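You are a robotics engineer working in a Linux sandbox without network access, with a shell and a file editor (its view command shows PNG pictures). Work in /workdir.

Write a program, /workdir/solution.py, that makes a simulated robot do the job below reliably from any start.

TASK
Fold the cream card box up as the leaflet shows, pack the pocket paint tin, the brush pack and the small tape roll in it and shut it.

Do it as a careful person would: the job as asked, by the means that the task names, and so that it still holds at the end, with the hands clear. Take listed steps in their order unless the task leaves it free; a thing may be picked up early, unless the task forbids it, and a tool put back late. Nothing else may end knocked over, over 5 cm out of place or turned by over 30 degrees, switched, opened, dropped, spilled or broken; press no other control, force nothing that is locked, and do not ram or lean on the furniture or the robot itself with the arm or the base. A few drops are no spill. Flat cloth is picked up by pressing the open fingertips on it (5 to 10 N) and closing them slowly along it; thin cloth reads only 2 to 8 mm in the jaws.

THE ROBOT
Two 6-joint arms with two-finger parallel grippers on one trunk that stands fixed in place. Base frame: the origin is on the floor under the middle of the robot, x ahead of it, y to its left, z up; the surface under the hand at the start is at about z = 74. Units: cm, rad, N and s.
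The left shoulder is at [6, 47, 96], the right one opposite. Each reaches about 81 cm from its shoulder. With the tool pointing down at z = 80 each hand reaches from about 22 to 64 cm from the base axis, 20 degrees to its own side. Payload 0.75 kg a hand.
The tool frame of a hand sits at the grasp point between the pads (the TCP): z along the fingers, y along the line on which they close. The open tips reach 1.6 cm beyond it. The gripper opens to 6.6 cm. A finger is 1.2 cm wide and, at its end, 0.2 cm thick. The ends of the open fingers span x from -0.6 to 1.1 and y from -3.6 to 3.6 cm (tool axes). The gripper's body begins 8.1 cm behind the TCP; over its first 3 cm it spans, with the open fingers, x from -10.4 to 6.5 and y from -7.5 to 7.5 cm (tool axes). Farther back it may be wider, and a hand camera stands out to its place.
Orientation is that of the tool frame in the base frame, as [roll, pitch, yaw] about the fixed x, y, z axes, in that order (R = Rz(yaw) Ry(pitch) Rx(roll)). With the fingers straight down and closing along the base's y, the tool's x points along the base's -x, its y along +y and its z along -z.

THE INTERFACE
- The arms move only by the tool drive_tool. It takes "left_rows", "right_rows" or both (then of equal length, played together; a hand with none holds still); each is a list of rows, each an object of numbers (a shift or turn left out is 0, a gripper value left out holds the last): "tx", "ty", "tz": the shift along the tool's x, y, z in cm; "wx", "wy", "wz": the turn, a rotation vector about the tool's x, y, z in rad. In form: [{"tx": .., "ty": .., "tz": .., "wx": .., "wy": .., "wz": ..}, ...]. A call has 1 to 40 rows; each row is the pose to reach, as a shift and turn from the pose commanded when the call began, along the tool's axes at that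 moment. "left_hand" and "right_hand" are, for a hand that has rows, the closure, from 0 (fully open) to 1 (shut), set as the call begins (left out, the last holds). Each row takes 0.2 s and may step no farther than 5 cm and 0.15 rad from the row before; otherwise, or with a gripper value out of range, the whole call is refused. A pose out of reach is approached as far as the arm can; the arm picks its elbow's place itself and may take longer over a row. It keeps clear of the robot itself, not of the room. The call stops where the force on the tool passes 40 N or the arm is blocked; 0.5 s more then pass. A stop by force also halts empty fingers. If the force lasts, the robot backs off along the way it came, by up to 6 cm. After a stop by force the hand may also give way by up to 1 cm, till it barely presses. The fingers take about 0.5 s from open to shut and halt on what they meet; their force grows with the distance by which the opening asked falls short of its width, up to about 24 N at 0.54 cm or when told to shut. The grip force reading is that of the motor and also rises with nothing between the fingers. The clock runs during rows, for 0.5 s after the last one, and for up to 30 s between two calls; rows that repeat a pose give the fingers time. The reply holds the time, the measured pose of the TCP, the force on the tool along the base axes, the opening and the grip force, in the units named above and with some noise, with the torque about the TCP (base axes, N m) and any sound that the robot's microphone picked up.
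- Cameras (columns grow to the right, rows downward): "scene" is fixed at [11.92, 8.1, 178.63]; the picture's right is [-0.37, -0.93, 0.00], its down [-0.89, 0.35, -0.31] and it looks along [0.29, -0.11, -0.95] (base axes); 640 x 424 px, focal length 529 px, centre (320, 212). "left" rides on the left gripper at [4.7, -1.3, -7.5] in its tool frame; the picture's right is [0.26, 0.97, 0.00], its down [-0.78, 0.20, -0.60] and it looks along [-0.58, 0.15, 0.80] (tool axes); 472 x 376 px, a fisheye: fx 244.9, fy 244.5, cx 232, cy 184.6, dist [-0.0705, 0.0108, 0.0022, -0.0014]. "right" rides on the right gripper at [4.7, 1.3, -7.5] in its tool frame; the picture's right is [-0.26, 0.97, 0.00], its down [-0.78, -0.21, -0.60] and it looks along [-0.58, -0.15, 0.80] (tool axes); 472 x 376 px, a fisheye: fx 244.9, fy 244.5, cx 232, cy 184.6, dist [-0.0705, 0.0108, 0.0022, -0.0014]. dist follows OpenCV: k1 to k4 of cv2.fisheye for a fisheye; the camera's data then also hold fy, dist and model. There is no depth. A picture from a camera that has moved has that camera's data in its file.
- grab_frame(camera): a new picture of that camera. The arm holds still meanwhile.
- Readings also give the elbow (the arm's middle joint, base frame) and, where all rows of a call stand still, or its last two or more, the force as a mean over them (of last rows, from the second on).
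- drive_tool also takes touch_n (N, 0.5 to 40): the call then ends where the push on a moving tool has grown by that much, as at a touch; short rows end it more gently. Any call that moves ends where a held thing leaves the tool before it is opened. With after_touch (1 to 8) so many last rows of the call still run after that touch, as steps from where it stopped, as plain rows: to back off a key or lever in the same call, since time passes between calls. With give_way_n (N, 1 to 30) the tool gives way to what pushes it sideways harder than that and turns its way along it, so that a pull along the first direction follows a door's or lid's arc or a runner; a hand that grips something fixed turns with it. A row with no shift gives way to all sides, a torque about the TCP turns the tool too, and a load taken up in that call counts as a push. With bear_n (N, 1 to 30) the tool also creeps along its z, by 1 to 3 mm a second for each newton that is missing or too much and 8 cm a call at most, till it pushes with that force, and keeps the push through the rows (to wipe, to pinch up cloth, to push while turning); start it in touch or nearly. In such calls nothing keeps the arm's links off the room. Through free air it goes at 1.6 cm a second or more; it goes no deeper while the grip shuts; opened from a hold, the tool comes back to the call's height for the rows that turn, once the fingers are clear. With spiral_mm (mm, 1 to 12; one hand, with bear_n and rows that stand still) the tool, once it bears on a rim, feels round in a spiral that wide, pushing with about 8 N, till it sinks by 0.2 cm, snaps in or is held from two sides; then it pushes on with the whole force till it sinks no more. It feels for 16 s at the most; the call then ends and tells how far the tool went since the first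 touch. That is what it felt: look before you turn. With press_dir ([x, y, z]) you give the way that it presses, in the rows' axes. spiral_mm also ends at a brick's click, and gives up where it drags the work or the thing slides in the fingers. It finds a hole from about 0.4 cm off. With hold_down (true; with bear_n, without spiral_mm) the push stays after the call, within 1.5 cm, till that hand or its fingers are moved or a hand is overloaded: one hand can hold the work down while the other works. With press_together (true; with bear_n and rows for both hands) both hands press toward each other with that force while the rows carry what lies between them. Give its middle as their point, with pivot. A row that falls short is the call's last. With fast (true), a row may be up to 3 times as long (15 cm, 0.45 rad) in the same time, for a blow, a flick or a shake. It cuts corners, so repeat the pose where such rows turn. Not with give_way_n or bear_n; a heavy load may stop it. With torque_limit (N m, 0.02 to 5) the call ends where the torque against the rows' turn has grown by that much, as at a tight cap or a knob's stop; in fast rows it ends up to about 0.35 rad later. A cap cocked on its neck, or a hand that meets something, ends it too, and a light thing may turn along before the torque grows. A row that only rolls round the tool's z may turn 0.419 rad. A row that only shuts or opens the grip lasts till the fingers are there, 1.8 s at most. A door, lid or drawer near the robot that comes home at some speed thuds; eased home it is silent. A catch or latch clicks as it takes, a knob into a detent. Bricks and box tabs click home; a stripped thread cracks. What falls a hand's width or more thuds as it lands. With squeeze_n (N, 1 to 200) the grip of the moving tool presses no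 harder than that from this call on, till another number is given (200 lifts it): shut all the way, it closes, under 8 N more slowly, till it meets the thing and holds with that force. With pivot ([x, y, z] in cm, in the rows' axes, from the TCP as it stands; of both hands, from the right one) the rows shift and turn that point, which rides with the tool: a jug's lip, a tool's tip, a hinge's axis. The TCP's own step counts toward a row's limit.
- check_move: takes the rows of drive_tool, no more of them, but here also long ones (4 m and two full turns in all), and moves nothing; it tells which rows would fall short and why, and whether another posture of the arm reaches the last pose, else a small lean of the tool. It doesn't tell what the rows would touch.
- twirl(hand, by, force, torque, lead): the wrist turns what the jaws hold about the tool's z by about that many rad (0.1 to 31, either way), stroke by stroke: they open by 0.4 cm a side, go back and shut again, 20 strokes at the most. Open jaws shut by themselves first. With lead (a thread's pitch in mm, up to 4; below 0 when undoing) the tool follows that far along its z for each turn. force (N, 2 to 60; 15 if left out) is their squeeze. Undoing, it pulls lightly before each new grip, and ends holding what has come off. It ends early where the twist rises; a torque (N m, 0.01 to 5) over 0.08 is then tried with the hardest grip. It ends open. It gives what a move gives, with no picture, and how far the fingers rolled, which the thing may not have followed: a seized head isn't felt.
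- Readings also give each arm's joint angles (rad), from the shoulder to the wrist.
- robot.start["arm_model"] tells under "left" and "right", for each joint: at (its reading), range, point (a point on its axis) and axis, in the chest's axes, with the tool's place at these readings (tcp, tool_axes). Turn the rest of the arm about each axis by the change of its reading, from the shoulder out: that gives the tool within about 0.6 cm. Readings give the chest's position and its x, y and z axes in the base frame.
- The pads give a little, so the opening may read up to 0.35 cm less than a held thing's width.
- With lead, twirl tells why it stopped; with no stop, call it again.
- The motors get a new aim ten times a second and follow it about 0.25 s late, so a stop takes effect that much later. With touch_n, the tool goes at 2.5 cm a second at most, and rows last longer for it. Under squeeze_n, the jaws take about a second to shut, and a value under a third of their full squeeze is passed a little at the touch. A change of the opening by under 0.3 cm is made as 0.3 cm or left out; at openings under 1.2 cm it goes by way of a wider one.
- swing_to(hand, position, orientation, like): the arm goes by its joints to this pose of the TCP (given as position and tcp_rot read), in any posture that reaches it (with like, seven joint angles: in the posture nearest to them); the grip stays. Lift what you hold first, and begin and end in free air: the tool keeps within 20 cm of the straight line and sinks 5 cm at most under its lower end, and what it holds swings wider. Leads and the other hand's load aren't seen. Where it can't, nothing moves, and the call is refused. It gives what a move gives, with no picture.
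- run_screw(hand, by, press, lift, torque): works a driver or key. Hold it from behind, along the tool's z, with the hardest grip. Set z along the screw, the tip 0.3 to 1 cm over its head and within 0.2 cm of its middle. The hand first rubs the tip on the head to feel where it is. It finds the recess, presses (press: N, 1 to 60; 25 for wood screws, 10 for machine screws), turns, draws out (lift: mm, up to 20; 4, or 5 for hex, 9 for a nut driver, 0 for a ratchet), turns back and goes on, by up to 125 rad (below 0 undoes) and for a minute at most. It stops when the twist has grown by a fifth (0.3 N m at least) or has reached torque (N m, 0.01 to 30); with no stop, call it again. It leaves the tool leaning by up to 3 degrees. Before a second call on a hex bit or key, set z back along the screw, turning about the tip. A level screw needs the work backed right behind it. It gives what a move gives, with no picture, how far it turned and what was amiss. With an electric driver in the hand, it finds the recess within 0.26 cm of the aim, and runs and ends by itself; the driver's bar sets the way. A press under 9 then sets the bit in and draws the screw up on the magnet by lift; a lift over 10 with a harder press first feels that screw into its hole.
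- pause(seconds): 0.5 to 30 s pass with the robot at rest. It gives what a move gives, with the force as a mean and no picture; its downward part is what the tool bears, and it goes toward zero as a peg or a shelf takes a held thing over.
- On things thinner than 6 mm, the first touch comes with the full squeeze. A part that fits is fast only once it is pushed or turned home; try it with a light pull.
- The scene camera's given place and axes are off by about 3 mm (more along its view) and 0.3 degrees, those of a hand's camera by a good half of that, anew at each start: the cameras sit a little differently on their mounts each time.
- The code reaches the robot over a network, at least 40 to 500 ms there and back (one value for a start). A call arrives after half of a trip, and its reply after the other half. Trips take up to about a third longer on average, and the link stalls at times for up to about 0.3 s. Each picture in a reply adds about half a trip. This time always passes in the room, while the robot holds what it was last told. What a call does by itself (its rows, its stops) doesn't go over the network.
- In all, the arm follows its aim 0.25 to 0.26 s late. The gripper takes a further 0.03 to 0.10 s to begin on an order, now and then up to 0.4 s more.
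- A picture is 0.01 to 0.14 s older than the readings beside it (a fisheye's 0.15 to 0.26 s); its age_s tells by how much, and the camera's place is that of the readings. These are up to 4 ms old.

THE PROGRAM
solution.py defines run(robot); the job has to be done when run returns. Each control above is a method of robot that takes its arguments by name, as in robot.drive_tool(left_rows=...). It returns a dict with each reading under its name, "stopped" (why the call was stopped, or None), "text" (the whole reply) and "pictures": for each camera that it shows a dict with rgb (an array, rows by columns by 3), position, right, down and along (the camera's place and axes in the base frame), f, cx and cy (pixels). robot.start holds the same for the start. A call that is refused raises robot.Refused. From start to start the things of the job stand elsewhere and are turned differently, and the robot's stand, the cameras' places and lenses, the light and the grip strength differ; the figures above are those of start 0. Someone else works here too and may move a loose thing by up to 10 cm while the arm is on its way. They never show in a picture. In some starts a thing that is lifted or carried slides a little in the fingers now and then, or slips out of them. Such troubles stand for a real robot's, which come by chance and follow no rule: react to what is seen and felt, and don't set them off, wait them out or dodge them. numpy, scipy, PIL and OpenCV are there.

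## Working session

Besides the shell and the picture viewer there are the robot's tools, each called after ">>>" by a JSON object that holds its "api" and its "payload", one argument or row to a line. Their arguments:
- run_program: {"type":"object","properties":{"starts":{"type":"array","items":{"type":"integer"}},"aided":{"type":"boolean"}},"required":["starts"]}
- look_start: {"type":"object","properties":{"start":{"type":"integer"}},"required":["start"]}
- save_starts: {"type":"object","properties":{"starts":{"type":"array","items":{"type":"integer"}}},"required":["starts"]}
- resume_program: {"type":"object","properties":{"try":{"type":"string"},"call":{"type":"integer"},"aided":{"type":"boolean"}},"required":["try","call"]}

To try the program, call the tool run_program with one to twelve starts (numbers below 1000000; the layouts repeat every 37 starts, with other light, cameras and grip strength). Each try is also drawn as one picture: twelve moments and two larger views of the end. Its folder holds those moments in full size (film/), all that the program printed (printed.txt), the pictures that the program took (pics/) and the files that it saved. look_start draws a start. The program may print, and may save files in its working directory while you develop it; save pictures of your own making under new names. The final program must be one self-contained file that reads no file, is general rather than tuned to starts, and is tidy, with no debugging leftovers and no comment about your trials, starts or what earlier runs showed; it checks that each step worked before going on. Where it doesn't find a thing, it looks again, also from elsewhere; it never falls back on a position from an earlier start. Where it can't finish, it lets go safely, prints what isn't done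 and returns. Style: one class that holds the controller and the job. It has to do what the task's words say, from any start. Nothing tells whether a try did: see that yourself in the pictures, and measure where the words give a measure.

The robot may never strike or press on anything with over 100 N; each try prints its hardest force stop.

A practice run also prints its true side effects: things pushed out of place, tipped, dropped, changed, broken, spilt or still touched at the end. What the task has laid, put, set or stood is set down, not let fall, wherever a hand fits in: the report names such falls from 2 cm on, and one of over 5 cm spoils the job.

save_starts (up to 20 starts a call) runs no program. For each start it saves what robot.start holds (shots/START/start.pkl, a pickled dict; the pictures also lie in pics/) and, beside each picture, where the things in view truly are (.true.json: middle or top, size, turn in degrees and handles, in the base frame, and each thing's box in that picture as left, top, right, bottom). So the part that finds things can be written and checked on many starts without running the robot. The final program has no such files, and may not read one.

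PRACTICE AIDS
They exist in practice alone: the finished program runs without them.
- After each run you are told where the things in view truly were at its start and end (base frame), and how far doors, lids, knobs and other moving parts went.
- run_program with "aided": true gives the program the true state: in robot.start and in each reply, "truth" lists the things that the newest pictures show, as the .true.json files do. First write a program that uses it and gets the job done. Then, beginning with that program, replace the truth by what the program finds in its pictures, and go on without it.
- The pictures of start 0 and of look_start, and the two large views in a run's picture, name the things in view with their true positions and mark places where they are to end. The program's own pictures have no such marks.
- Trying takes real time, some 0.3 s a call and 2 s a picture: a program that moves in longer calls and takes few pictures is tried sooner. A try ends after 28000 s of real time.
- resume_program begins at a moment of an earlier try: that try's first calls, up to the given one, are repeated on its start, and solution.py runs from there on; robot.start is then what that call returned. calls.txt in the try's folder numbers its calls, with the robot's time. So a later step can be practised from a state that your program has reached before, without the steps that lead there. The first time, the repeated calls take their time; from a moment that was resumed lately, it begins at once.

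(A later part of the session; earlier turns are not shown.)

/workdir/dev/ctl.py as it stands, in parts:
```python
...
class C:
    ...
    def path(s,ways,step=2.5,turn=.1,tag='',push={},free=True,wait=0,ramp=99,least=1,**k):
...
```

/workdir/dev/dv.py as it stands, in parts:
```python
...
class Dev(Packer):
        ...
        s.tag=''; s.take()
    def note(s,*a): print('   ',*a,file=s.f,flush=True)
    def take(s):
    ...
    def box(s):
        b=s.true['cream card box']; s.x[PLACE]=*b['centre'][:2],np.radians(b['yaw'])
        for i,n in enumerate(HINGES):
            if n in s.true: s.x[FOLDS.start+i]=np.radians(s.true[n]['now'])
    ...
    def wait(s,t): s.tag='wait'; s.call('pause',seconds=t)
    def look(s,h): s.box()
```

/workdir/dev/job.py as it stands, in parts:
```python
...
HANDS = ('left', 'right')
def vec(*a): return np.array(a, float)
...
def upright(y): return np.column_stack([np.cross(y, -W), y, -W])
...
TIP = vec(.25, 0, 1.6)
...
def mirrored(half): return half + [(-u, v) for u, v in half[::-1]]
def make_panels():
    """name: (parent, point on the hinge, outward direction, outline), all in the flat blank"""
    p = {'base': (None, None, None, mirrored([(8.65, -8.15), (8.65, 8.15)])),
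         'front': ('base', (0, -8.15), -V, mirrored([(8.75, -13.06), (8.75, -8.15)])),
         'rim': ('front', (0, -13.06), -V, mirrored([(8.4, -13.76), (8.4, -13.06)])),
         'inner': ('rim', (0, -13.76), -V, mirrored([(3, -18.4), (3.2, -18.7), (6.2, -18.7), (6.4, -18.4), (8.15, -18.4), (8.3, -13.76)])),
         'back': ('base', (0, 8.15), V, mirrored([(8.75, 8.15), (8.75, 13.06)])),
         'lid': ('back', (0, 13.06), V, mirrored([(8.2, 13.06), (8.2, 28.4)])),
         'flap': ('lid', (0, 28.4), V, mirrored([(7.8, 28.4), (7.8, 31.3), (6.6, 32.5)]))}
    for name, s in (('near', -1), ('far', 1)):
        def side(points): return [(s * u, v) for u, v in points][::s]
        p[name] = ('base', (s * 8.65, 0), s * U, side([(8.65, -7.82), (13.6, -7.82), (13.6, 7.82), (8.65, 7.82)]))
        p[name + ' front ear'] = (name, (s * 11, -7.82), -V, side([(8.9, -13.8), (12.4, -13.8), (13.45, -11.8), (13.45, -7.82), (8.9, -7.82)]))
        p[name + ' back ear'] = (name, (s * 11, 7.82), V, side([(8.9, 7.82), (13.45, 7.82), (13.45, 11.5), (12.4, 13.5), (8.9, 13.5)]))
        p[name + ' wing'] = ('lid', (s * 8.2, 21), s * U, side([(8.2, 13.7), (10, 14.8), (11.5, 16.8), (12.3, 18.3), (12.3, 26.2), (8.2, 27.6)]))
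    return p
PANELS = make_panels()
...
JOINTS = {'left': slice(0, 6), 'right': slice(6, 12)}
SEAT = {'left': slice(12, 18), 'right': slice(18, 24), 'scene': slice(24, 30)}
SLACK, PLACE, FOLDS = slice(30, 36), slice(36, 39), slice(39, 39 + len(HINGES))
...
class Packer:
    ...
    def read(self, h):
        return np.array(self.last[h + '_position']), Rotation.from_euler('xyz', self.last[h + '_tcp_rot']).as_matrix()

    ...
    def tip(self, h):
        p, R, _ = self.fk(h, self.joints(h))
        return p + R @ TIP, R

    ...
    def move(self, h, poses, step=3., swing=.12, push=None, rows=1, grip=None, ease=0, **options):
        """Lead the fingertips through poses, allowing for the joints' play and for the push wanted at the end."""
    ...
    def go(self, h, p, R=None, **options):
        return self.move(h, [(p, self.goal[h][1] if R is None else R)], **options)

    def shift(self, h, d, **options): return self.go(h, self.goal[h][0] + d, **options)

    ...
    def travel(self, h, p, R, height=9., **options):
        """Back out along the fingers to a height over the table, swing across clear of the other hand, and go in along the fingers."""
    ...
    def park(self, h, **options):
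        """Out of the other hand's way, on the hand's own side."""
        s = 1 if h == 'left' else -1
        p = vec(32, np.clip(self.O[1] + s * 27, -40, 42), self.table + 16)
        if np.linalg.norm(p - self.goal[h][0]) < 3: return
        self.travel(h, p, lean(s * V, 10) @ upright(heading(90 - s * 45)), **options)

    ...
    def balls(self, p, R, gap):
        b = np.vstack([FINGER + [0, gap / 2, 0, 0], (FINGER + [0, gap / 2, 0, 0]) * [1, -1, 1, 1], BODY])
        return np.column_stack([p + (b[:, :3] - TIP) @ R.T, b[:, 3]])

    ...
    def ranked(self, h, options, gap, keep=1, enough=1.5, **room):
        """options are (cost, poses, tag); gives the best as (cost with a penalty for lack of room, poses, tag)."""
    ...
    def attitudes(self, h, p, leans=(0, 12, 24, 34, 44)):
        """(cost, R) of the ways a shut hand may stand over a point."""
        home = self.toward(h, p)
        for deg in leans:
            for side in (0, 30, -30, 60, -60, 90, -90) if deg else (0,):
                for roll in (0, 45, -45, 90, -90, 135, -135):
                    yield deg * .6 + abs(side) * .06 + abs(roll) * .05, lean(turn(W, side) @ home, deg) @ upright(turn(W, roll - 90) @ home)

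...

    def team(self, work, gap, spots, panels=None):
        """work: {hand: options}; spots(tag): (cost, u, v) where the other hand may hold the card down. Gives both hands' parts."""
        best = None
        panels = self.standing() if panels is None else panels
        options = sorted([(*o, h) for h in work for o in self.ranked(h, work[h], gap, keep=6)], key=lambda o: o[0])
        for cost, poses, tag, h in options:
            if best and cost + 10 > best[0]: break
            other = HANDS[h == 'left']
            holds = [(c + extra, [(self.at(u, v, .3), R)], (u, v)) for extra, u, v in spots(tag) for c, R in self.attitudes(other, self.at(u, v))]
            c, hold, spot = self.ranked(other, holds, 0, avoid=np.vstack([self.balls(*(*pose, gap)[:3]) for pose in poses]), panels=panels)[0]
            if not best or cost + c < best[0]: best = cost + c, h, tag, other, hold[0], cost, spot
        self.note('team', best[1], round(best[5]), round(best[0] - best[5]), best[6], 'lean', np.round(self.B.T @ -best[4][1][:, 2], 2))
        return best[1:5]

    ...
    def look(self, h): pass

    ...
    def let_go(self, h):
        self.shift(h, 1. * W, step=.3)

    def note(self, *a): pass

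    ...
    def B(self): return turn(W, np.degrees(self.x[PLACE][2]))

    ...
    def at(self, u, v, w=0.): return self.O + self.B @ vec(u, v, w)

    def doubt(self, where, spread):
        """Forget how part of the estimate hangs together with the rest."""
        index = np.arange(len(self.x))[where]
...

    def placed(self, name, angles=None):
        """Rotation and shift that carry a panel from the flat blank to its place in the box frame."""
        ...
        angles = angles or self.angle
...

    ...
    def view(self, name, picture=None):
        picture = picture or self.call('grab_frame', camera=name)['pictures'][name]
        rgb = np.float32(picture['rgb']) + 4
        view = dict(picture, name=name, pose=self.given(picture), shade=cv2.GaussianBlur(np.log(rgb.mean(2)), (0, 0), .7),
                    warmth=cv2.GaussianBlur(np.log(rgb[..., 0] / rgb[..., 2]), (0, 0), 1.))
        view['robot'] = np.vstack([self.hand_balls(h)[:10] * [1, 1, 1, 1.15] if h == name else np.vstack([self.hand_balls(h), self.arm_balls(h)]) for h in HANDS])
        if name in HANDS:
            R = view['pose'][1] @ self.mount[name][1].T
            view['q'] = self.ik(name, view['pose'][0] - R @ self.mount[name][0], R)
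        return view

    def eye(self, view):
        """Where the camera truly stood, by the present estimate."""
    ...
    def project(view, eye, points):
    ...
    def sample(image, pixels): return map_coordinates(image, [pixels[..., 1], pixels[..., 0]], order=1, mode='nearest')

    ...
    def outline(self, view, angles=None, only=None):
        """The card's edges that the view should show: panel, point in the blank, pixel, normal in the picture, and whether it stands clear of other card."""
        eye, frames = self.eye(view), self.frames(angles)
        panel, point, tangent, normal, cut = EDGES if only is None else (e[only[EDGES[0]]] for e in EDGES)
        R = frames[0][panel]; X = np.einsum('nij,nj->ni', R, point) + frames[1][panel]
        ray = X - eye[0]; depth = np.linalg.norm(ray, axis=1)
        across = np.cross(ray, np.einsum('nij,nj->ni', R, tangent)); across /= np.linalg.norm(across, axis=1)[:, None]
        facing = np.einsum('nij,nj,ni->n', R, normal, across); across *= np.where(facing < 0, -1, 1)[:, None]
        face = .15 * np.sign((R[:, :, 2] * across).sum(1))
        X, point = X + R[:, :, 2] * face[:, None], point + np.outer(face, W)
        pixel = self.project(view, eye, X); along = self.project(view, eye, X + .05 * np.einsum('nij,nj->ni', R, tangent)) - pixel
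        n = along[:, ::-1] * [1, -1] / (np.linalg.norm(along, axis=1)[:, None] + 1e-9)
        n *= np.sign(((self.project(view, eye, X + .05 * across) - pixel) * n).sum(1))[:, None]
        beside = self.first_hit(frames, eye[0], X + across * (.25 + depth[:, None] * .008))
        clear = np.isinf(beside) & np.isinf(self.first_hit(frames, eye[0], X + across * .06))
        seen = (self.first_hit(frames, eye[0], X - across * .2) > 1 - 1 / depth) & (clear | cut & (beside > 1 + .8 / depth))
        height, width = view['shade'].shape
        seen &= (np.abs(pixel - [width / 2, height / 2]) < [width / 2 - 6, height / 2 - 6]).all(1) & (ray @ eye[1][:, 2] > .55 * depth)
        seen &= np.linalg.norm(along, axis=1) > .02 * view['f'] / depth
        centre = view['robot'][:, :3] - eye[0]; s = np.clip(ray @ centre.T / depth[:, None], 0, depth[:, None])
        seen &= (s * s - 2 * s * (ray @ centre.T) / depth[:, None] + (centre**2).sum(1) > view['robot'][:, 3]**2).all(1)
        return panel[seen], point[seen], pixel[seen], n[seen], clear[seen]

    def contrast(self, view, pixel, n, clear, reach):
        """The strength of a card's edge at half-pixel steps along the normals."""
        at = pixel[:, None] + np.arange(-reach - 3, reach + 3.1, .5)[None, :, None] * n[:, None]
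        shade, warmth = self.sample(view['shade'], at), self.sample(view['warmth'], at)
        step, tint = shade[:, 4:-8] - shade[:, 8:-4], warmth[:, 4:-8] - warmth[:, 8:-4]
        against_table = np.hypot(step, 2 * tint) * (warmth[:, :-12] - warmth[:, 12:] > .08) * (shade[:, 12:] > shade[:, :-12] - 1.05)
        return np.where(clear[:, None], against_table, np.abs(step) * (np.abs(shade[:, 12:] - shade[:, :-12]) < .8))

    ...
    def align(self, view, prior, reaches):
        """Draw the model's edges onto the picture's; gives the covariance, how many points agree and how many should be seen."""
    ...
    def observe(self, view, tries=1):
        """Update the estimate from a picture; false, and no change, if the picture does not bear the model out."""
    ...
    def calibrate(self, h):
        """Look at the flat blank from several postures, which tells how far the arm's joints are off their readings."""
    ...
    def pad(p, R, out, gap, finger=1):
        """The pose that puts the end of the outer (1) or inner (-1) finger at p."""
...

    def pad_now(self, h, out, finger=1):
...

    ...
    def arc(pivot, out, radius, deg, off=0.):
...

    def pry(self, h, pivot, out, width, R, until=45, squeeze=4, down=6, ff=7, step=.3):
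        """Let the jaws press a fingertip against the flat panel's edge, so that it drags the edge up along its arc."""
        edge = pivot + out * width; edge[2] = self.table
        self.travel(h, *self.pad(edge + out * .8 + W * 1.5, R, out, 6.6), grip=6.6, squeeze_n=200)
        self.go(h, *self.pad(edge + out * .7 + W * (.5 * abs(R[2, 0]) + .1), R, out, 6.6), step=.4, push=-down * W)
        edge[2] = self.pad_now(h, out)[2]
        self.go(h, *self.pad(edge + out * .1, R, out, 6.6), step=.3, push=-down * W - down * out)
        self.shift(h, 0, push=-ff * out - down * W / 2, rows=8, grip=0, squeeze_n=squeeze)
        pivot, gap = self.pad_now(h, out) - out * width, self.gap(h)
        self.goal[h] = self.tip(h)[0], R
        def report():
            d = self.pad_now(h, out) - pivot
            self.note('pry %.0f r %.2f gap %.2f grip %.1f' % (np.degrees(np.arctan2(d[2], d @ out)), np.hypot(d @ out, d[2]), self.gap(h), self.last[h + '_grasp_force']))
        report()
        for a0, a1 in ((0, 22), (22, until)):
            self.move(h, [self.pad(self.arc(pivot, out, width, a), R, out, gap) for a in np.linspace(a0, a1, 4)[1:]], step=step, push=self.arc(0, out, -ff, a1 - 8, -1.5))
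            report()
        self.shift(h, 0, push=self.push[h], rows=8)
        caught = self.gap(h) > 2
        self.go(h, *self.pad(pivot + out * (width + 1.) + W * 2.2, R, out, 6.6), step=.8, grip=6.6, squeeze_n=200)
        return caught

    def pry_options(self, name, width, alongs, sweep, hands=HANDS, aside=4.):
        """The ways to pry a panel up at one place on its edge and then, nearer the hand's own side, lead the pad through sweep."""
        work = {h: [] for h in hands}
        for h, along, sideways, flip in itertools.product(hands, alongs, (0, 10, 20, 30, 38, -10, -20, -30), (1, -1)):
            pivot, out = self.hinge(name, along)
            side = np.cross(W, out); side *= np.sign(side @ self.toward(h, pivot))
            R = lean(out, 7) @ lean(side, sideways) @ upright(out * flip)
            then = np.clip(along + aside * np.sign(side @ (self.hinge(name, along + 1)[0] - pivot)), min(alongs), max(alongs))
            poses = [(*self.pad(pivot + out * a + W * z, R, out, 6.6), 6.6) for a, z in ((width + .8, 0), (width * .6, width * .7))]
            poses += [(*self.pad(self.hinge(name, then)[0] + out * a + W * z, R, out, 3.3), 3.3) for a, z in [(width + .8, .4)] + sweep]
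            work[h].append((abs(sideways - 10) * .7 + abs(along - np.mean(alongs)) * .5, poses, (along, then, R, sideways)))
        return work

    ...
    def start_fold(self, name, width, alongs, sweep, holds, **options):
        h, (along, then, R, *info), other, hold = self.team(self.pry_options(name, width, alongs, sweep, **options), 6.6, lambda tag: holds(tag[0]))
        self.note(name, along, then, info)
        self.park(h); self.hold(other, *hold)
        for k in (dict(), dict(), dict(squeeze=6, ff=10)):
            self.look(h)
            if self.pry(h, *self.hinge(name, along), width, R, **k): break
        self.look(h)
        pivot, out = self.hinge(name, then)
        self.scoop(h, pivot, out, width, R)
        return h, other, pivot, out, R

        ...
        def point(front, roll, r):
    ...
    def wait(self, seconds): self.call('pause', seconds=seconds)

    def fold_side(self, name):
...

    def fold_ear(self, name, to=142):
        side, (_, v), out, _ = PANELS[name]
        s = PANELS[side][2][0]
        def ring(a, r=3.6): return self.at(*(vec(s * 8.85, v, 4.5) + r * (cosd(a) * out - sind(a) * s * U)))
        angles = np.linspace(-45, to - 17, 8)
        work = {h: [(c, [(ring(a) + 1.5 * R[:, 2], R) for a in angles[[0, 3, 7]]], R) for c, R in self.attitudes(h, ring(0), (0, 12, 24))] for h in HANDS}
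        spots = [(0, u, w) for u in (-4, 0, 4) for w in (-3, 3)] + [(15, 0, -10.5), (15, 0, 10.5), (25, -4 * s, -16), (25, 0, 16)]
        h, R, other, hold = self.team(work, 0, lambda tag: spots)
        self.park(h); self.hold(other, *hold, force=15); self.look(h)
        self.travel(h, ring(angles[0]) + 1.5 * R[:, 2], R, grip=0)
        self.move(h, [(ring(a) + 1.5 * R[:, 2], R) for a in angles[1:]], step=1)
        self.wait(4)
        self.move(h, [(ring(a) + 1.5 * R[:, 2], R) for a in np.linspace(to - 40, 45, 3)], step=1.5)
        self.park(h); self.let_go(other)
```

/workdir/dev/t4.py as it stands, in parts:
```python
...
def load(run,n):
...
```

View /workdir/dev/a.png

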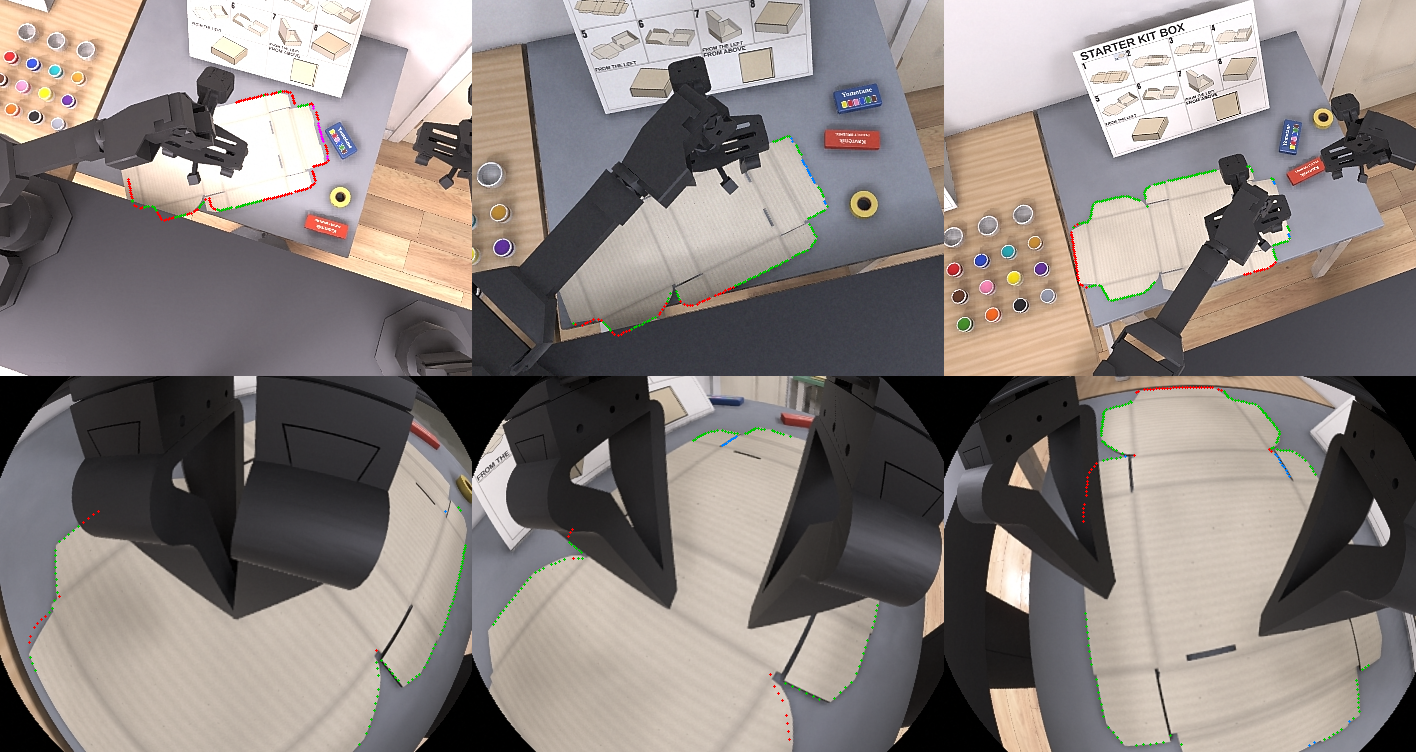

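```bash
cd /workdir/dev; python3 - <<'E'
s=open('job.py').read()
s=s.replace('''        against_table = np.hypot(step, 2 * tint) * (warmth[:, :-12] - warmth[:, 12:] > .08) * (shade[:, 12:] > shade[:, :-12] - 1.05)
        return np.where(clear[:, None], against_table, np.abs(step) * (np.abs(shade[:, 12:] - shade[:, :-12]) < .8))''','''        lighter, warmer = shade[:, :-12] - shade[:, 12:], warmth[:, :-12] - warmth[:, 12:]
        against_table = np.hypot(step, 2 * tint) * ((warmer > .08) | (warmer > -.03) & (lighter > .2)) * (lighter < 1.05)
        return np.where(clear[:, None], against_table, np.abs(step) * (np.abs(lighter) < .8))''')
s=s.replace('''        return panel[seen], point[seen], pixel[seen], n[seen], clear[seen]''','''        seen &= np.minimum(self.sample(view['shade'], pixel - 4 * n), self.sample(view['shade'], pixel + 4 * n)) > view['black']
        return panel[seen], point[seen], pixel[seen], n[seen], clear[seen]''')
s=s.replace('''        view['robot'] = np.vstack''','''        view['black'] = np.percentile(view['shade'], 96) - 1.2
        view['robot'] = np.vstack''')
open('job.py','w').write(s)
E
cat > t14.py <<'E'
from vz import *
import pickle
class Rb: pass
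grid=np.meshgrid(np.arange(-14.5,14.5,.04),np.arange(6,34,.04)); acc=[]
for st in(13,11):
  out,pics,true,start=pickle.load(open(f'../runs/019_start{st}/cal.pkl','rb'))
  r=Rb(); r.start=start; c=Packer(r); b=true['cream card box']; c.x[PLACE]=*b['centre'][:2],np.radians(b['yaw']); c.doubt(PLACE,(.04,.04,.005))
  for p in pics[1:]:
    for h in HANDS: c.goal[h]=vec(32,40 if h=='left' else -30,95),upright(V)
    h=p['hand']; o=out[p['i']]; c.goal[h]=o[5][0]+o[5][1]@TIP,o[5][1]; c.last[h+'_finger_gap']=o[7]; v=c.view(h,p)
    if not c.observe(v,7): print('rej',st,p['i']); continue
    P=c.P.copy(); x=c.x.copy(); c.doubt(SLACK,vec(1.5,2,2.5,4,5,4)*3e-3); c.align(v,x,[3,3]); eye=c.eye(v); c.x,c.P=x,P
    X=c.O+np.dstack([*grid,grid[0]*0+.2])@c.B.T; px=np.float32(c.project(v,eye,X)); im=cv2.remap(np.float32(v['rgb']),px,None,cv2.INTER_CUBIC)
    d=np.linalg.norm(X-eye[0],axis=2); w=(cv2.erode(im.mean(2),np.ones((15,15)))>68)/d**7; acc.append((im*w[...,None],w))
im=sum(a for a,w in acc)/(sum(w for a,w in acc)[...,None]+1e-30); im=np.uint8(np.clip(im,0,255))[:,:,::-1].copy()
im=cv2.resize(im,None,fx=1.5,fy=1.5,interpolation=cv2.INTER_CUBIC); k=37.5
for n,p in PANELS.items():
    for u,v in p[3]: cv2.circle(im,(int((u+14.5)*k),int((v-6)*k)),2,(0,0,255),-1)
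for u in range(-14,15):
    for v in range(6,34):
        if abs(u)>5: cv2.circle(im,(int((u+14.5)*k),int((v-6)*k)),1,(255,0,0),-1)
cv2.imwrite('a.png',im)
E
python3 t14.py
```

```text
(no output)
```

View /workdir/dev/a.png

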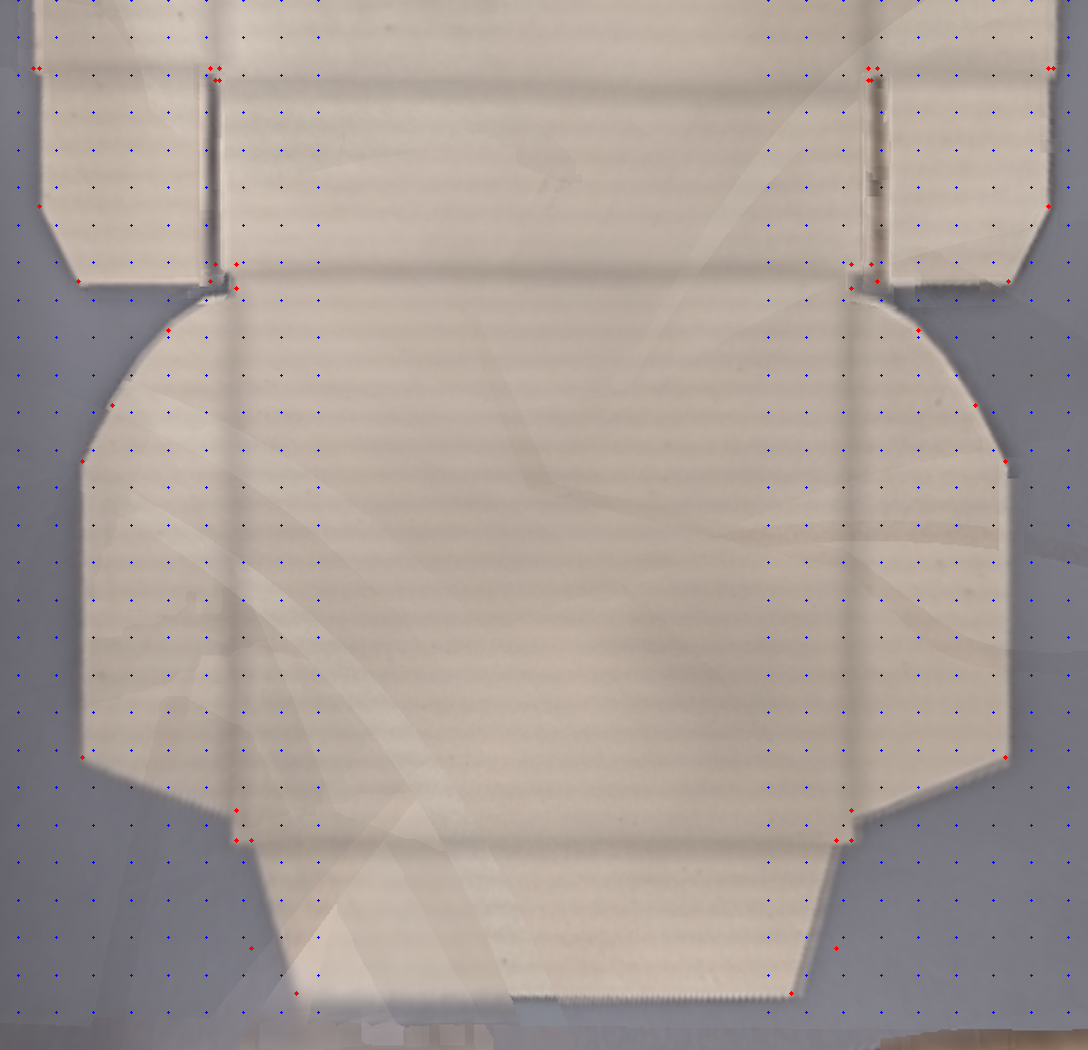

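```bash
cd /workdir/dev; python3 - <<'E'
s=open('job.py').read()
s=s.replace("mirrored([(8.2, 13.06), (8.2, 28.4)])","mirrored([(8.3, 13.06), (8.3, 28.4)])")
s=s.replace("mirrored([(7.8, 28.4), (7.8, 31.3), (6.6, 32.5)])","mirrored([(7.8, 28.4), (6.65, 32.58)])")
s=s.replace("('lid', (s * 8.2, 21), s * U, side([(8.2, 13.7), (10, 14.8), (11.5, 16.8), (12.3, 18.3), (12.3, 26.2), (8.2, 27.6)]))","('lid', (s * 8.2, 21), s * U, side([(8.3, 13.85), (9.3, 14.2), (10.3, 15.05), (11.3, 16.4), (12.33, 18.35), (12.33, 26.3), (8.3, 27.8)]))")
open('job.py','w').write(s)
d=open('dv.py').read()
d=d.replace("    def look(s,h): s.box()\n","""    def look(s,h): s.box()
    def view(s,name,picture=None):
        v=super().view(name,picture)
        if picture is None: pickle.dump(({k:x for k,x in v.items() if k not in('shade','warmth')},s.x,s.P,s.true),open(f'v{s.n:03d}{name[0]}.pkl','wb'))
        return v
    def begin(s):
        s.box(); s.quiet=True; s.park('left'); s.park('right'); s.view('scene'); s.doubt(PLACE,(.04,.04,.005))
        for h in HANDS: s.calibrate(h); s.note(np.degrees(s.x[JOINTS[h]]),s.x[SEAT[h]][:3],s.bias[h]*1e3)
        s.quiet=False; s.wait(.5)
""")
d=d.replace("print('   ',*a,file=s.f,flush=True)","print('   ',*[x for x in a],file=s.f,flush=True)")
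open('dv.py','w').write(d)
E
cat > ../solution.py <<'E'
import sys,time; sys.path.insert(0,'/workdir/dev')
from dv import *
def run(robot):
    c=Dev(robot); c.begin()
    c.fold_side('near'); c.view('scene'); c.fold_side('far'); c.view('scene')
E
```

```text
(no output)
```

>>> {"api": "run_program", "payload": {
  "starts": [13],
  "aided": true
}}

```text
start 13: the program ran to its end; ended at 344 s after 127 calls; force stops 0; side effects: none; picture: runs/020_start13/film.png
truly, at the start (base frame, cm): cream card box middle [39.9, 2.0, 74.1], turned 0.0 degrees; pocket paint tin middle [62.4, -29.0, 74.8], turned -166.0 degrees; cream card box inside top [39.9, 2.2, 74.3], turned 0.0 degrees; brush pack middle [41.8, -26.2, 74.8], turned 32.0 degrees; small tape roll middle [28.0, -22.1, 74.9], turned 157.0 degrees; cream card box left side middle [28.8, 2.1, 74.1], turned to 0.0 degrees (shut 90.0, open 0.0); cream card box front wall middle [39.9, -8.6, 74.1], turned to -0.0 degrees (shut 90.0, open 0.0); cream card box back wall middle [39.9, 12.7, 74.1], turned to -0.0 degrees (shut 90.0, open 0.0); cream card box left front ear middle [28.8, -8.7, 74.1], turned to -0.0 degrees (shut 90.0, open 0.0); cream card box left back ear middle [28.8, 12.7, 74.1], turned to 0.0 degrees (shut 90.0, open 0.0); cream card box wall top middle [39.9, -11.4, 74.1], turned to -0.0 degrees (shut 90.0, open 0.0); cream card box right side middle [51.0, 2.0, 74.1], turned to 0.0 degrees (shut 90.0, open 0.0); cream card box inner wall middle [39.9, -14.1, 74.1], turned to 0.0 degrees (shut 90.0, open 0.0); cream card box right front ear middle [51.0, -8.7, 74.1], turned to -0.0 degrees (shut 90.0, open 0.0); cream card box right back ear middle [51.0,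 12.6, 74.1], turned to 0.0 degrees (shut 90.0, open 0.0); cream card box lid middle [40.0, 22.8, 74.1], turned to 0.0 degrees (shut 90.0, open 0.0)
truly, at the end (base frame, cm): cream card box middle [39.5, 2.4, 74.2], turned 2.0 degrees; pocket paint tin middle [62.4, -29.0, 74.8], turned -166.0 degrees; cream card box inside top [39.5, 2.6, 74.3], turned 2.0 degrees; brush pack middle [41.8, -26.2, 74.8], turned 32.0 degrees; small tape roll middle [28.0, -22.1, 74.9], turned 157.0 degrees; cream card box left side middle [30.4, 2.0, 76.6], turned to 78.8 degrees (shut 90.0, open 0.0); cream card box left back ear middle [29.9, 12.6, 76.5], turned to -1.0 degrees (shut 90.0, open 0.0); cream card box back wall middle [39.1, 13.0, 74.2], turned to -0.0 degrees (shut 90.0, open 0.0); cream card box right side middle [48.7, 2.8, 76.6], turned to 78.1 degrees (shut 90.0, open 0.0); cream card box left front ear middle [30.8, -8.7, 76.5], turned to -1.0 degrees (shut 90.0, open 0.0); cream card box front wall middle [40.0, -8.2, 74.2], turned to 0.0 degrees (shut 90.0, open 0.0); cream card box right back ear middle [48.3, 13.4, 76.5], turned to -1.3 degrees (shut 90.0, open 0.0); cream card box wall top middle [40.1, -11.0, 74.2], turned to -0.0 degrees (shut 90.0, open 0.0); cream card box lid flap middle [38.3, 32.8, 74.1], turned to 0.0 degrees (shut 90.0, open 0.0); cream card box lid middle [38.7, 23.1, 74.1], turned to 0.0 degrees (shut 90.0, open 0.0); cream card box left lid wing middle [28.6, 23.0, 74.2], turned to 0.0 degrees (shut 90.0, open 0.0)
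truly, parts that move: cream card box left side turns from 90 (shut) to 0 (open) degrees: 0 at the start, 0 to 136.6 on the way, 78.8 at the end; cream card box front wall turns from 90 (shut) to 0 (open) degrees: -0 at the start, -0 to -0 on the way, 0 at the end; cream card box back wall turns from 90 (shut) to 0 (open) degrees: -0 at the start, -0 to -0 on the way, -0 at the end; cream card box left front ear turns from 90 (shut) to 0 (open) degrees: -0 at the start, -4.1 to -0 on the way, -1 at the end; cream card box left back ear turns from 90 (shut) to 0 (open) degrees: 0 at the start, -4.1 to 0 on the way, -1 at the end; cream card box wall top turns from 90 (shut) to 0 (open) degrees: -0 at the start, -0 to -0 on the way, -0 at the end; cream card box right side turns from 90 (shut) to 0 (open) degrees: 0 at the start, 0 to 134.6 on the way, 78.1 at the end; cream card box inner wall turns from 90 (shut) to 0 (open) degrees: 0 at the start, 0 to 0 on the way, -0 at the end
```

```bash
cd /workdir/dev; ./lg 150 140
```

```text
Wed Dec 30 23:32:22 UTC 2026
/workdir/runs/020_start13
    trim left [ -1. -18.   7.   4. -13.   2.] [0. 0. 0. 0. 0. 0.]
    see left 107 117 1 spread 17.9 
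    trim left [-2. 13. -8. -3.  1. -1.] [ -1. -18.   7.   4. -13.   2.]
    see left 126 134 1 spread 3.4 
    trim left [ -1.   5.   2.  -1. -10.  -9.] [ -2. -11.   3.   2. -12.   1.]
    see left 66 69 1 spread 3.6 
    trim left [  2.   1.  -2.   7.  -2. -10.] [ -3. -10.   4.   2. -16.  -2.]
    see left 77 81 1 spread 3.9 
    trim left [  4.  11.   6. -36.   8.  40.] [ -2.  -9.   3.   4. -16.  -4.]
    see left 46 54 1 spread 3.2 
    trim left [-1. -3.  6.  1. -8.  0.] [ -1.  -7.   4.  -4. -14.   4.]
    see left 94 109 1 spread 2.5 
    trim left [ 1.  2. -4.  6.  1. -8.] [ -1.  -7.   6.  -4. -16.   4.]
    see left 85 95 1 spread 2.4 
    [-1.17  0.73 -1.23  1.01  3.04  0.  ] [ 0.06 -0.1  -0.05] [ -1.1   -6.67   4.77  -2.56 -16.19   2.08]
    trim right [ -1. -30.   1.   5.  -6.  -4.] [0. 0. 0. 0. 0. 0.]
    see right 126 140 1 spread 18.8 
    trim right [ 0. 18. -7.  5. -1.  1.] [ -1. -30.   1.   5.  -6.  -4.]
    see right 140 152 1 spread 3.8 
    trim right [  1.   6.   2.   9. -10. -10.] [ -0. -20.  -2.   8.  -7.  -4.]
    see right 110 134 1 spread 2.5 
    trim right [-0.  2. -6. -6.  8. 11.] [ -0. -18.  -2.  11. -10.  -7.]
    see right 97 130 7 spread 3.0 
    trim right [-1. -0. -0.  0. -1.  1.] [ -0. -18.  -3.   9.  -8.  -4.]
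    see right 107 124 1 spread 3.2 
    trim right [ 1.  2.  0.  3.  1. -7.] [ -1. -18.  -3.   9.  -9.  -4.]
    see right 83 88 1 spread 2.8 
    trim right [-0. -7.  6. -4. -4.  5.] [ -0. -17.  -3.  10.  -8.  -6.]
    see right 103 113 1 spread 2.2 
    [-0.26  0.23 -0.36  0.    0.87 -1.74] [-0.07  0.11  0.23] [ -0.41 -19.16  -1.6    9.17  -9.36  -4.72]
#62 wait | 
    team right 2 16 ((5.0), 3) lean [0.06 0.2  0.98]
    near 3 -1.0 [10]
#63  l 5.1,3.0,2.5 e0.1,0.0,0.1 F-3,4,2 g0.0 | 
#64  l 5.1,2.9,1.1 e0.1,-0.1,-0.1 F-9,11,2 g0.0 | 
#65  l 4.9,3.1,0.3 e-0.1,0.1,-0.1 F-4,6,10 g0.0 | 
#66  l 4.9,3.1,0.3 e-0.1,0.1,-0.1 F1,-0,26 g0.0 | 
#67  r -11.1,2.8,2.1 e0.0,-0.2,0.1 F-4,-10,3 g6.6 | 
#68  r -11.3,2.6,0.6 e-0.3,-0.4,0.0 F-4,-8,16 g6.6 | 
#69  r -10.9,2.7,0.6 e-0.5,-0.3,-0.0 F-15,-16,14 g6.6 | 
    pry 0 r 4.95 gap 6.35 grip 4.4
#71  r -10.2,2.6,1.8 e-0.1,-0.1,-0.6 F-9,2,-9 g6.3 | N=15 B=40.0,2.0,0.0/0/0
    pry 15 r 4.89 gap 6.35 grip 4.6
#72  r -7.6,2.2,4.2 e1.4,-0.5,0.1 F-1,-1,-4 g3.8 | N=1 B=40.0,2.1,0.0/0/0
    pry 77 r 3.85 gap 3.80 grip 0.0
#73  r -7.5,2.2,3.9 e1.4,-0.5,-0.2 F1,1,2 g0.0 | 
#74  r -11.2,2.4,2.9 e0.1,-0.3,0.1 F6,14,-4 g6.6 | 
#75  r -11.3,3.1,1.9 e-0.2,0.1,-0.0 F-5,-12,3 g6.6 | 
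#76  r -11.1,3.0,0.6 e-0.1,-0.0,0.0 F-2,0,10 g6.6 | 
#77  r -11.0,3.0,0.6 e-0.6,-0.0,-0.0 F-14,-12,11 g6.6 | 
#78  r -10.5,3.0,0.6 e-0.0,-0.0,-0.0 F-11,-6,10 g6.3 | 
    pry 0 r 4.95 gap 6.35 grip 5.0
#79  r -8.4,2.5,3.1 e1.7,-0.4,0.7 F1,2,-4 g5.6 | N=2 B=40.0,2.0,0.0/0/0
    pry 46 r 3.54 gap 5.60 grip 0.0
#80  r -7.5,2.4,4.3 e1.5,-0.5,0.2 F4,9,-4 g0.0 | 
    pry 106 r 4.29 gap 0.00 grip 6.2
#81  r -7.4,2.3,4.2 e1.6,-0.6,0.1 F1,2,2 g0.0 | 
#82  r -11.0,3.1,2.9 e0.3,0.1,0.1 F5,15,-4 g6.6 | 
#83  r -11.2,3.0,2.0 e-0.1,-0.0,0.1 F-5,-12,2 g6.6 | 
#84  r -11.1,2.8,0.6 e-0.1,-0.3,0.0 F-6,-12,11 g6.6 | 
#85  r -10.9,2.8,0.6 e-0.5,-0.2,-0.1 F-16,-16,13 g6.6 | 
#86  r -10.4,2.9,0.6 e0.1,-0.1,-0.0 F-19,-17,8 g6.4 | N=1 B=40.0,2.1,0.0/0/0
    pry 0 r 4.95 gap 6.40 grip 6.3
#87  r -10.1,2.8,2.0 e-0.1,-0.0,-0.4 F-12,-3,-6 g6.4 | N=18 B=40.1,2.1,0.0/0/0
    pry 17 r 4.89 gap 6.38 grip 5.5
#88  r -9.0,2.8,4.0 e-0.1,-0.0,-0.1 F-11,-1,-2 g6.3 | N=45
    pry 44 r 4.88 gap 6.35 grip 4.5
#89  r -8.7,2.8,4.2 e0.2,-0.0,0.1 F-8,2,-1 g6.3 | N=49
#90  r -11.2,2.8,3.0 e0.1,0.0,0.2 F6,14,-4 g6.6 | N=24
#91  r -13.0,-1.0,1.2 e-0.1,-0.0,0.2 F-0,1,4 g3.3 | N=19
#92  r -9.9,-0.7,3.4 e-1.0,0.3,0.1 F-14,-12,5 g3.4 | N=53
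#93  r -4.6,-0.9,3.1 e-0.7,0.1,0.4 F-8,-8,8 g3.3 | N=135
#94 wait | N=137 nf=-4 nb=-4
#95  r -9.4,-1.1,4.1 e-0.2,-0.1,0.3 F6,12,-4 g3.3 | N=79 nf=-1 nb=-1
#96  r -8.0,-26.6,16.6 e0.1,0.4,0.6 F7,6,-1 g3.3 | 
#98  pic scene | 
    team left 23 10 ((-5.0), 3) lean [-0.1  -0.18  0.98]
    far 3 5.5 [30]
#99  l -8.0,27.1,16.3 e0.1,0.1,0.3 F6,-4,-2 g0.0 | 
#100  r -5.0,3.0,2.6 e-0.0,-0.0,0.2 F-7,-12,3 g0.0 | 
#101  r -5.0,3.2,1.6 e0.0,0.2,0.4 F-4,-7,3 g0.0 | 
#103  r -5.2,2.8,0.4 e-0.2,-0.2,0.0 F3,10,26 g0.0 | 
#104  l 11.1,3.2,1.8 e-0.1,0.2,-0.1 F-12,7,3 g6.6 | 
#105  l 11.0,3.3,0.6 e-0.1,0.3,-0.1 F5,-1,15 g6.5 | 
#106  l 10.2,3.4,0.7 e-0.2,0.4,0.1 F17,-7,2 g6.6 | 
    pry 0 r 4.95 gap 5.75 grip 4.7
#108  l 10.0,4.0,2.1 e-0.2,0.6,-0.3 F19,-7,-8 g5.8 | F=17 B=39.6,2.5,0.0/2/0
    pry 18 r 4.65 gap 5.80 grip 4.8
#109  l 7.3,3.3,2.8 e-1.7,-0.1,-1.3 F8,-5,-5 g4.4 | F=10
    pry 64 r 2.46 gap 4.40 grip 0.0
#110  l 7.7,3.2,3.3 e-1.3,-0.2,-0.9 F6,-4,-5 g0.0 | 
#111  l 10.9,3.6,2.7 e-0.2,0.2,-0.2 F-11,6,3 g6.6 | 
#112  l 11.1,3.3,1.9 e-0.0,0.2,0.0 F-10,7,3 g6.6 | 
#113  l 11.0,3.4,0.7 e-0.0,0.3,-0.1 F-2,5,15 g6.5 | 
#114  l 10.1,3.5,0.7 e-0.3,0.4,0.1 F15,-6,2 g6.6 | 
#115  l 10.5,3.5,0.6 e0.0,0.4,-0.0 F-2,9,9 g5.6 | 
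    pry 0 r 4.95 gap 5.62 grip 3.4
#116  l 9.6,3.6,2.7 e-0.5,0.1,0.3 F19,-9,-3 g5.7 | F=36 B=39.5,2.6,0.0/2/0
    pry 27 r 4.64 gap 5.65 grip 4.6
#117  l 8.4,3.6,4.0 e-0.6,0.1,-0.1 F17,-9,-2 g5.6 | F=57
    pry 49 r 4.40 gap 5.60 grip 3.5
#118  l 8.3,3.7,3.7 e-0.7,0.2,-0.4 F7,-1,3 g4.0 | F=68
#119  l 10.8,3.9,2.8 e-0.2,0.3,-0.0 F-10,8,2 g6.5 | F=33
#120  l 13.2,5.6,1.5 e0.2,0.0,0.4 F-4,3,5 g3.2 | F=21
#121  l 8.9,5.7,3.4 e0.0,0.1,0.0 F14,-8,-5 g3.3 | F=65
#122  l 4.6,5.9,3.2 e0.6,0.4,0.5 F13,-7,-2 g3.3 | F=134
#123 wait | F=135 ff=-1 fb=-1
#124  l 9.1,5.6,3.8 e-0.2,0.1,0.0 F-11,6,2 g3.2 | F=78
#125  l -6.5,27.4,16.2 e0.1,0.2,0.2 F5,-4,-0 g3.2 | 
#127  pic scene | 
```

```bash
cd /workdir/dev; python3 - <<'E'
s=open('job.py').read()
a=s.index("    def pry(self"); b=s.index("    def pry_options")
s=s[:a]+'''    def pry(self, h, pivot, out, width, R, until=45, squeeze=6, down=6, ff=11, step=.4):
        """Press a fingertip against the flat panel's edge, so that it drags the edge up along its arc."""
        edge = pivot + out * width; edge[2] = self.table
        self.travel(h, *self.pad(edge + out * .8 + W * 1.5, R, out, 6.6), grip=6.6, squeeze_n=200)
        self.go(h, *self.pad(edge + out * .7 + W * (.5 * abs(R[2, 0]) + .1), R, out, 6.6), step=.4, push=-down * W)
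        edge[2] = self.pad_now(h, out)[2]
        self.go(h, *self.pad(edge + out * .1, R, out, 6.6), step=.3, push=-down * W - down * out)
        self.shift(h, 0, push=-ff * out - down * W / 2, rows=8, grip=0, squeeze_n=squeeze)
        pivot, gap = self.pad_now(h, out) - out * width, self.gap(h)
        self.goal[h] = self.tip(h)[0], R
        self.move(h, [self.pad(self.arc(pivot, out, width, a), R, out, gap) for a in np.linspace(0, until, 7)[1:]], step=step, push=self.arc(0, out, 2 - ff, until - 15, -1.5))
        self.shift(h, 0, push=self.push[h], rows=6)
        caught = self.gap(h) > 2 and self.pad_now(h, out)[2] > pivot[2] + .45 * width
        self.note('pry', 'caught' if caught else 'LOST')
        self.go(h, *self.pad(pivot + out * (width + 1.) + W * 2.2, R, out, 6.6), step=.8, grip=6.6, squeeze_n=200)
        return caught

'''+s[b:]
s=s.replace("for k in (dict(), dict(), dict(squeeze=6, ff=10)):","for k in (dict(), dict(), dict(squeeze=8, ff=14), dict(squeeze=8, ff=14)):")
a=s.index("    def fold_ear(self")
s=s[:a]+'''    def fold_ear(self, name, to=148):
        side, (_, v), out, _ = PANELS[name]
        s = PANELS[side][2][0]
        def touch(a, R):
            """The pose in which the shut fingers just touch the ear's outer face when it is turned by a."""
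            M, t = self.placed(name, dict(self.angle, **{side: 82, name: a}))
            p, normal = self.at(*(M @ vec(s * 12.6, v + out[1] * 4.2, 0) + t)), self.B @ M @ -W
            p = p + R[:, 2] * (p[2] - self.table - 2.2) / -R[2, 2]
            finger = self.balls(p, R, 0)[[0, 1, 2, 5, 6, 7]]
            return p - normal * ((finger[:, :3] - self.at(*(M @ vec(s * 11, v, 0) + t))) @ normal - finger[:, 3] * .8).min(), R
        def sweep(R, angles): return [touch(a, R) for a in angles]
        corner = self.at(s * 9, v + 4 * out[1])
        work = {h: [(c, lambda R=R: sweep(R, (-20, 30, 90, to - 20)), R) for c, R in self.attitudes(h, corner, (0, 12, 24, 32))] for h in HANDS}
        spots = [(0, u, w) for u in (-4, 0, 4) for w in (-4, 0, 4)] + [(5, 0, -10.5), (5, 0, 10.5), (12, -4 * s, -16), (12, 0, 16)]
        h, R, other, hold = self.team(work, 0, lambda tag: spots, clear=[side])
        self.note(name, np.round(self.B.T @ R[:, 1:], 2).T.tolist())
        self.park(h); self.hold(other, *hold, force=15); self.look(h)
        self.travel(h, *touch(-20, R), grip=0)
        for a in np.linspace(0, to, 8): self.move(h, sweep(R, [a]), step=1)
        self.wait(4)
        self.move(h, sweep(R, np.linspace(to - 20, 65, 4)), step=1.5)
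        self.park(h); self.let_go(other)
'''
s=s.replace("def team(self, work, gap, spots, panels=None):","def team(self, work, gap, spots, panels=None, clear=()):")
s=s.replace("for o in self.ranked(h, work[h], gap, keep=6)]","for o in self.ranked(h, work[h], gap, keep=6, panels=clear)]")
open('job.py','w').write(s)
E
cat > ../solution.py <<'E'
import sys,time; sys.path.insert(0,'/workdir/dev')
from dv import *
def run(robot):
    c=Dev(robot,(20,62)); c.box()
    c.fold_side('near'); c.fold_side('far')
    for e in('near back','far back','near front','far front'): c.box(); c.fold_ear(e+' ear')
    c.park('left'); c.park('right'); c.view('scene')
E
```

```text
(no output)
```

>>> {"api": "resume_program", "payload": {
  "try": "020_start13",
  "call": 62,
  "aided": true
}}

```text
start 13: the program ran to its end; ended at 462 s after 115 calls; force stops 0; side effects: none; picture: runs/021_start13/film.png
truly, at the start (base frame, cm): cream card box middle [39.9, 2.0, 74.1], turned 0.0 degrees; pocket paint tin middle [62.4, -29.0, 74.8], turned -166.0 degrees; cream card box inside top [39.9, 2.2, 74.3], turned 0.0 degrees; brush pack middle [41.8, -26.2, 74.8], turned 32.0 degrees; small tape roll middle [28.0, -22.1, 74.9], turned 157.0 degrees; cream card box left side middle [28.8, 2.1, 74.1], turned to 0.0 degrees (shut 90.0, open 0.0); cream card box front wall middle [39.9, -8.6, 74.1], turned to -0.0 degrees (shut 90.0, open 0.0); cream card box back wall middle [39.9, 12.7, 74.1], turned to -0.0 degrees (shut 90.0, open 0.0); cream card box left front ear middle [28.8, -8.7, 74.1], turned to -0.0 degrees (shut 90.0, open 0.0); cream card box left back ear middle [28.8, 12.7, 74.1], turned to 0.0 degrees (shut 90.0, open 0.0); cream card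 box wall top middle [39.9, -11.4, 74.1], turned to -0.0 degrees (shut 90.0, open 0.0); cream card box right side middle [51.0, 2.0, 74.1], turned to 0.0 degrees (shut 90.0, open 0.0); cream card box inner wall middle [39.9, -14.1, 74.1], turned to 0.0 degrees (shut 90.0, open 0.0); cream card box right front ear middle [51.0, -8.7, 74.1], turned to -0.0 degrees (shut 90.0, open 0.0); cream card box right back ear middle [51.0, 12.6, 74.1], turned to 0.0 degrees (shut 90.0, open 0.0); cream card box lid middle [40.0, 22.8, 74.1], turned to 0.0 degrees (shut 90.0, open 0.0)
truly, at the end (base frame, cm): cream card box middle [40.0, 2.4, 74.2], turned 3.0 degrees; pocket paint tin middle [62.4, -29.0, 74.8], turned -166.0 degrees; cream card box inside top [40.0, 2.5, 74.3], turned 3.0 degrees; brush pack middle [41.8, -26.2, 74.8], turned 32.0 degrees; small tape roll middle [28.0, -22.1, 74.9], turned 157.0 degrees; cream card box lid flap middle [38.2, 32.7, 74.1], turned to 0.0 degrees (shut 90.0, open 0.0); cream card box left lid wing middle [28.7, 22.8, 74.2], turned to 0.1 degrees (shut 90.0, open 0.0); cream card box lid middle [38.8, 23.1, 74.1], turned to 0.0 degrees (shut 90.0, open 0.0); grey paint pot middle [30.5, 43.8, 75.2], turned 90.0 degrees; violet paint pot middle [37.1, 43.8, 75.2], turned 90.0 degrees; cream card box inner wall middle [41.0, -13.8, 74.2], turned to -0.0 degrees (shut 90.0, open 0.0); cream card box left back ear middle [32.9, 10.3, 77.2], turned to 78.3 degrees (shut 90.0, open 0.0); cream card box left front ear middle [34.1, -6.4, 77.2], turned to 79.2 degrees (shut 90.0, open 0.0); cream card box wall top middle [40.8, -11.0, 74.2], turned to 0.2 degrees (shut 90.0, open 0.0); ochre paint pot middle [43.7, 43.8, 75.2], turned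 90.0 degrees; cream card box right lid wing middle [48.8, 24.0, 74.2], turned to 0.0 degrees (shut 90.0, open 0.0)
truly, parts that move: cream card box left side turns from 90 (shut) to 0 (open) degrees: 0 at the start, 0 to 137.6 on the way, 76.7 at the end; cream card box front wall turns from 90 (shut) to 0 (open) degrees: -0 at the start, -0 to 0.3 on the way, -0 at the end; cream card box back wall turns from 90 (shut) to 0 (open) degrees: -0 at the start, -1.5 to 0.3 on the way, -0 at the end; cream card box left front ear turns from 90 (shut) to 0 (open) degrees: -0 at the start, -6.2 to 136.7 on the way, 79.2 at the end; cream card box left back ear turns from 90 (shut) to 0 (open) degrees: 0 at the start, -6.2 to 135.3 on the way, 78.3 at the end; cream card box wall top turns from 90 (shut) to 0 (open) degrees: -0 at the start, -0 to 0.2 on the way, 0.2 at the end; cream card box right side turns from 90 (shut) to 0 (open) degrees: 0 at the start, 0 to 132.2 on the way, 71.4 at the end; cream card box inner wall turns from 90 (shut) to 0 (open) degrees: 0 at the start, 0 to 0 on the way, -0 at the end
```

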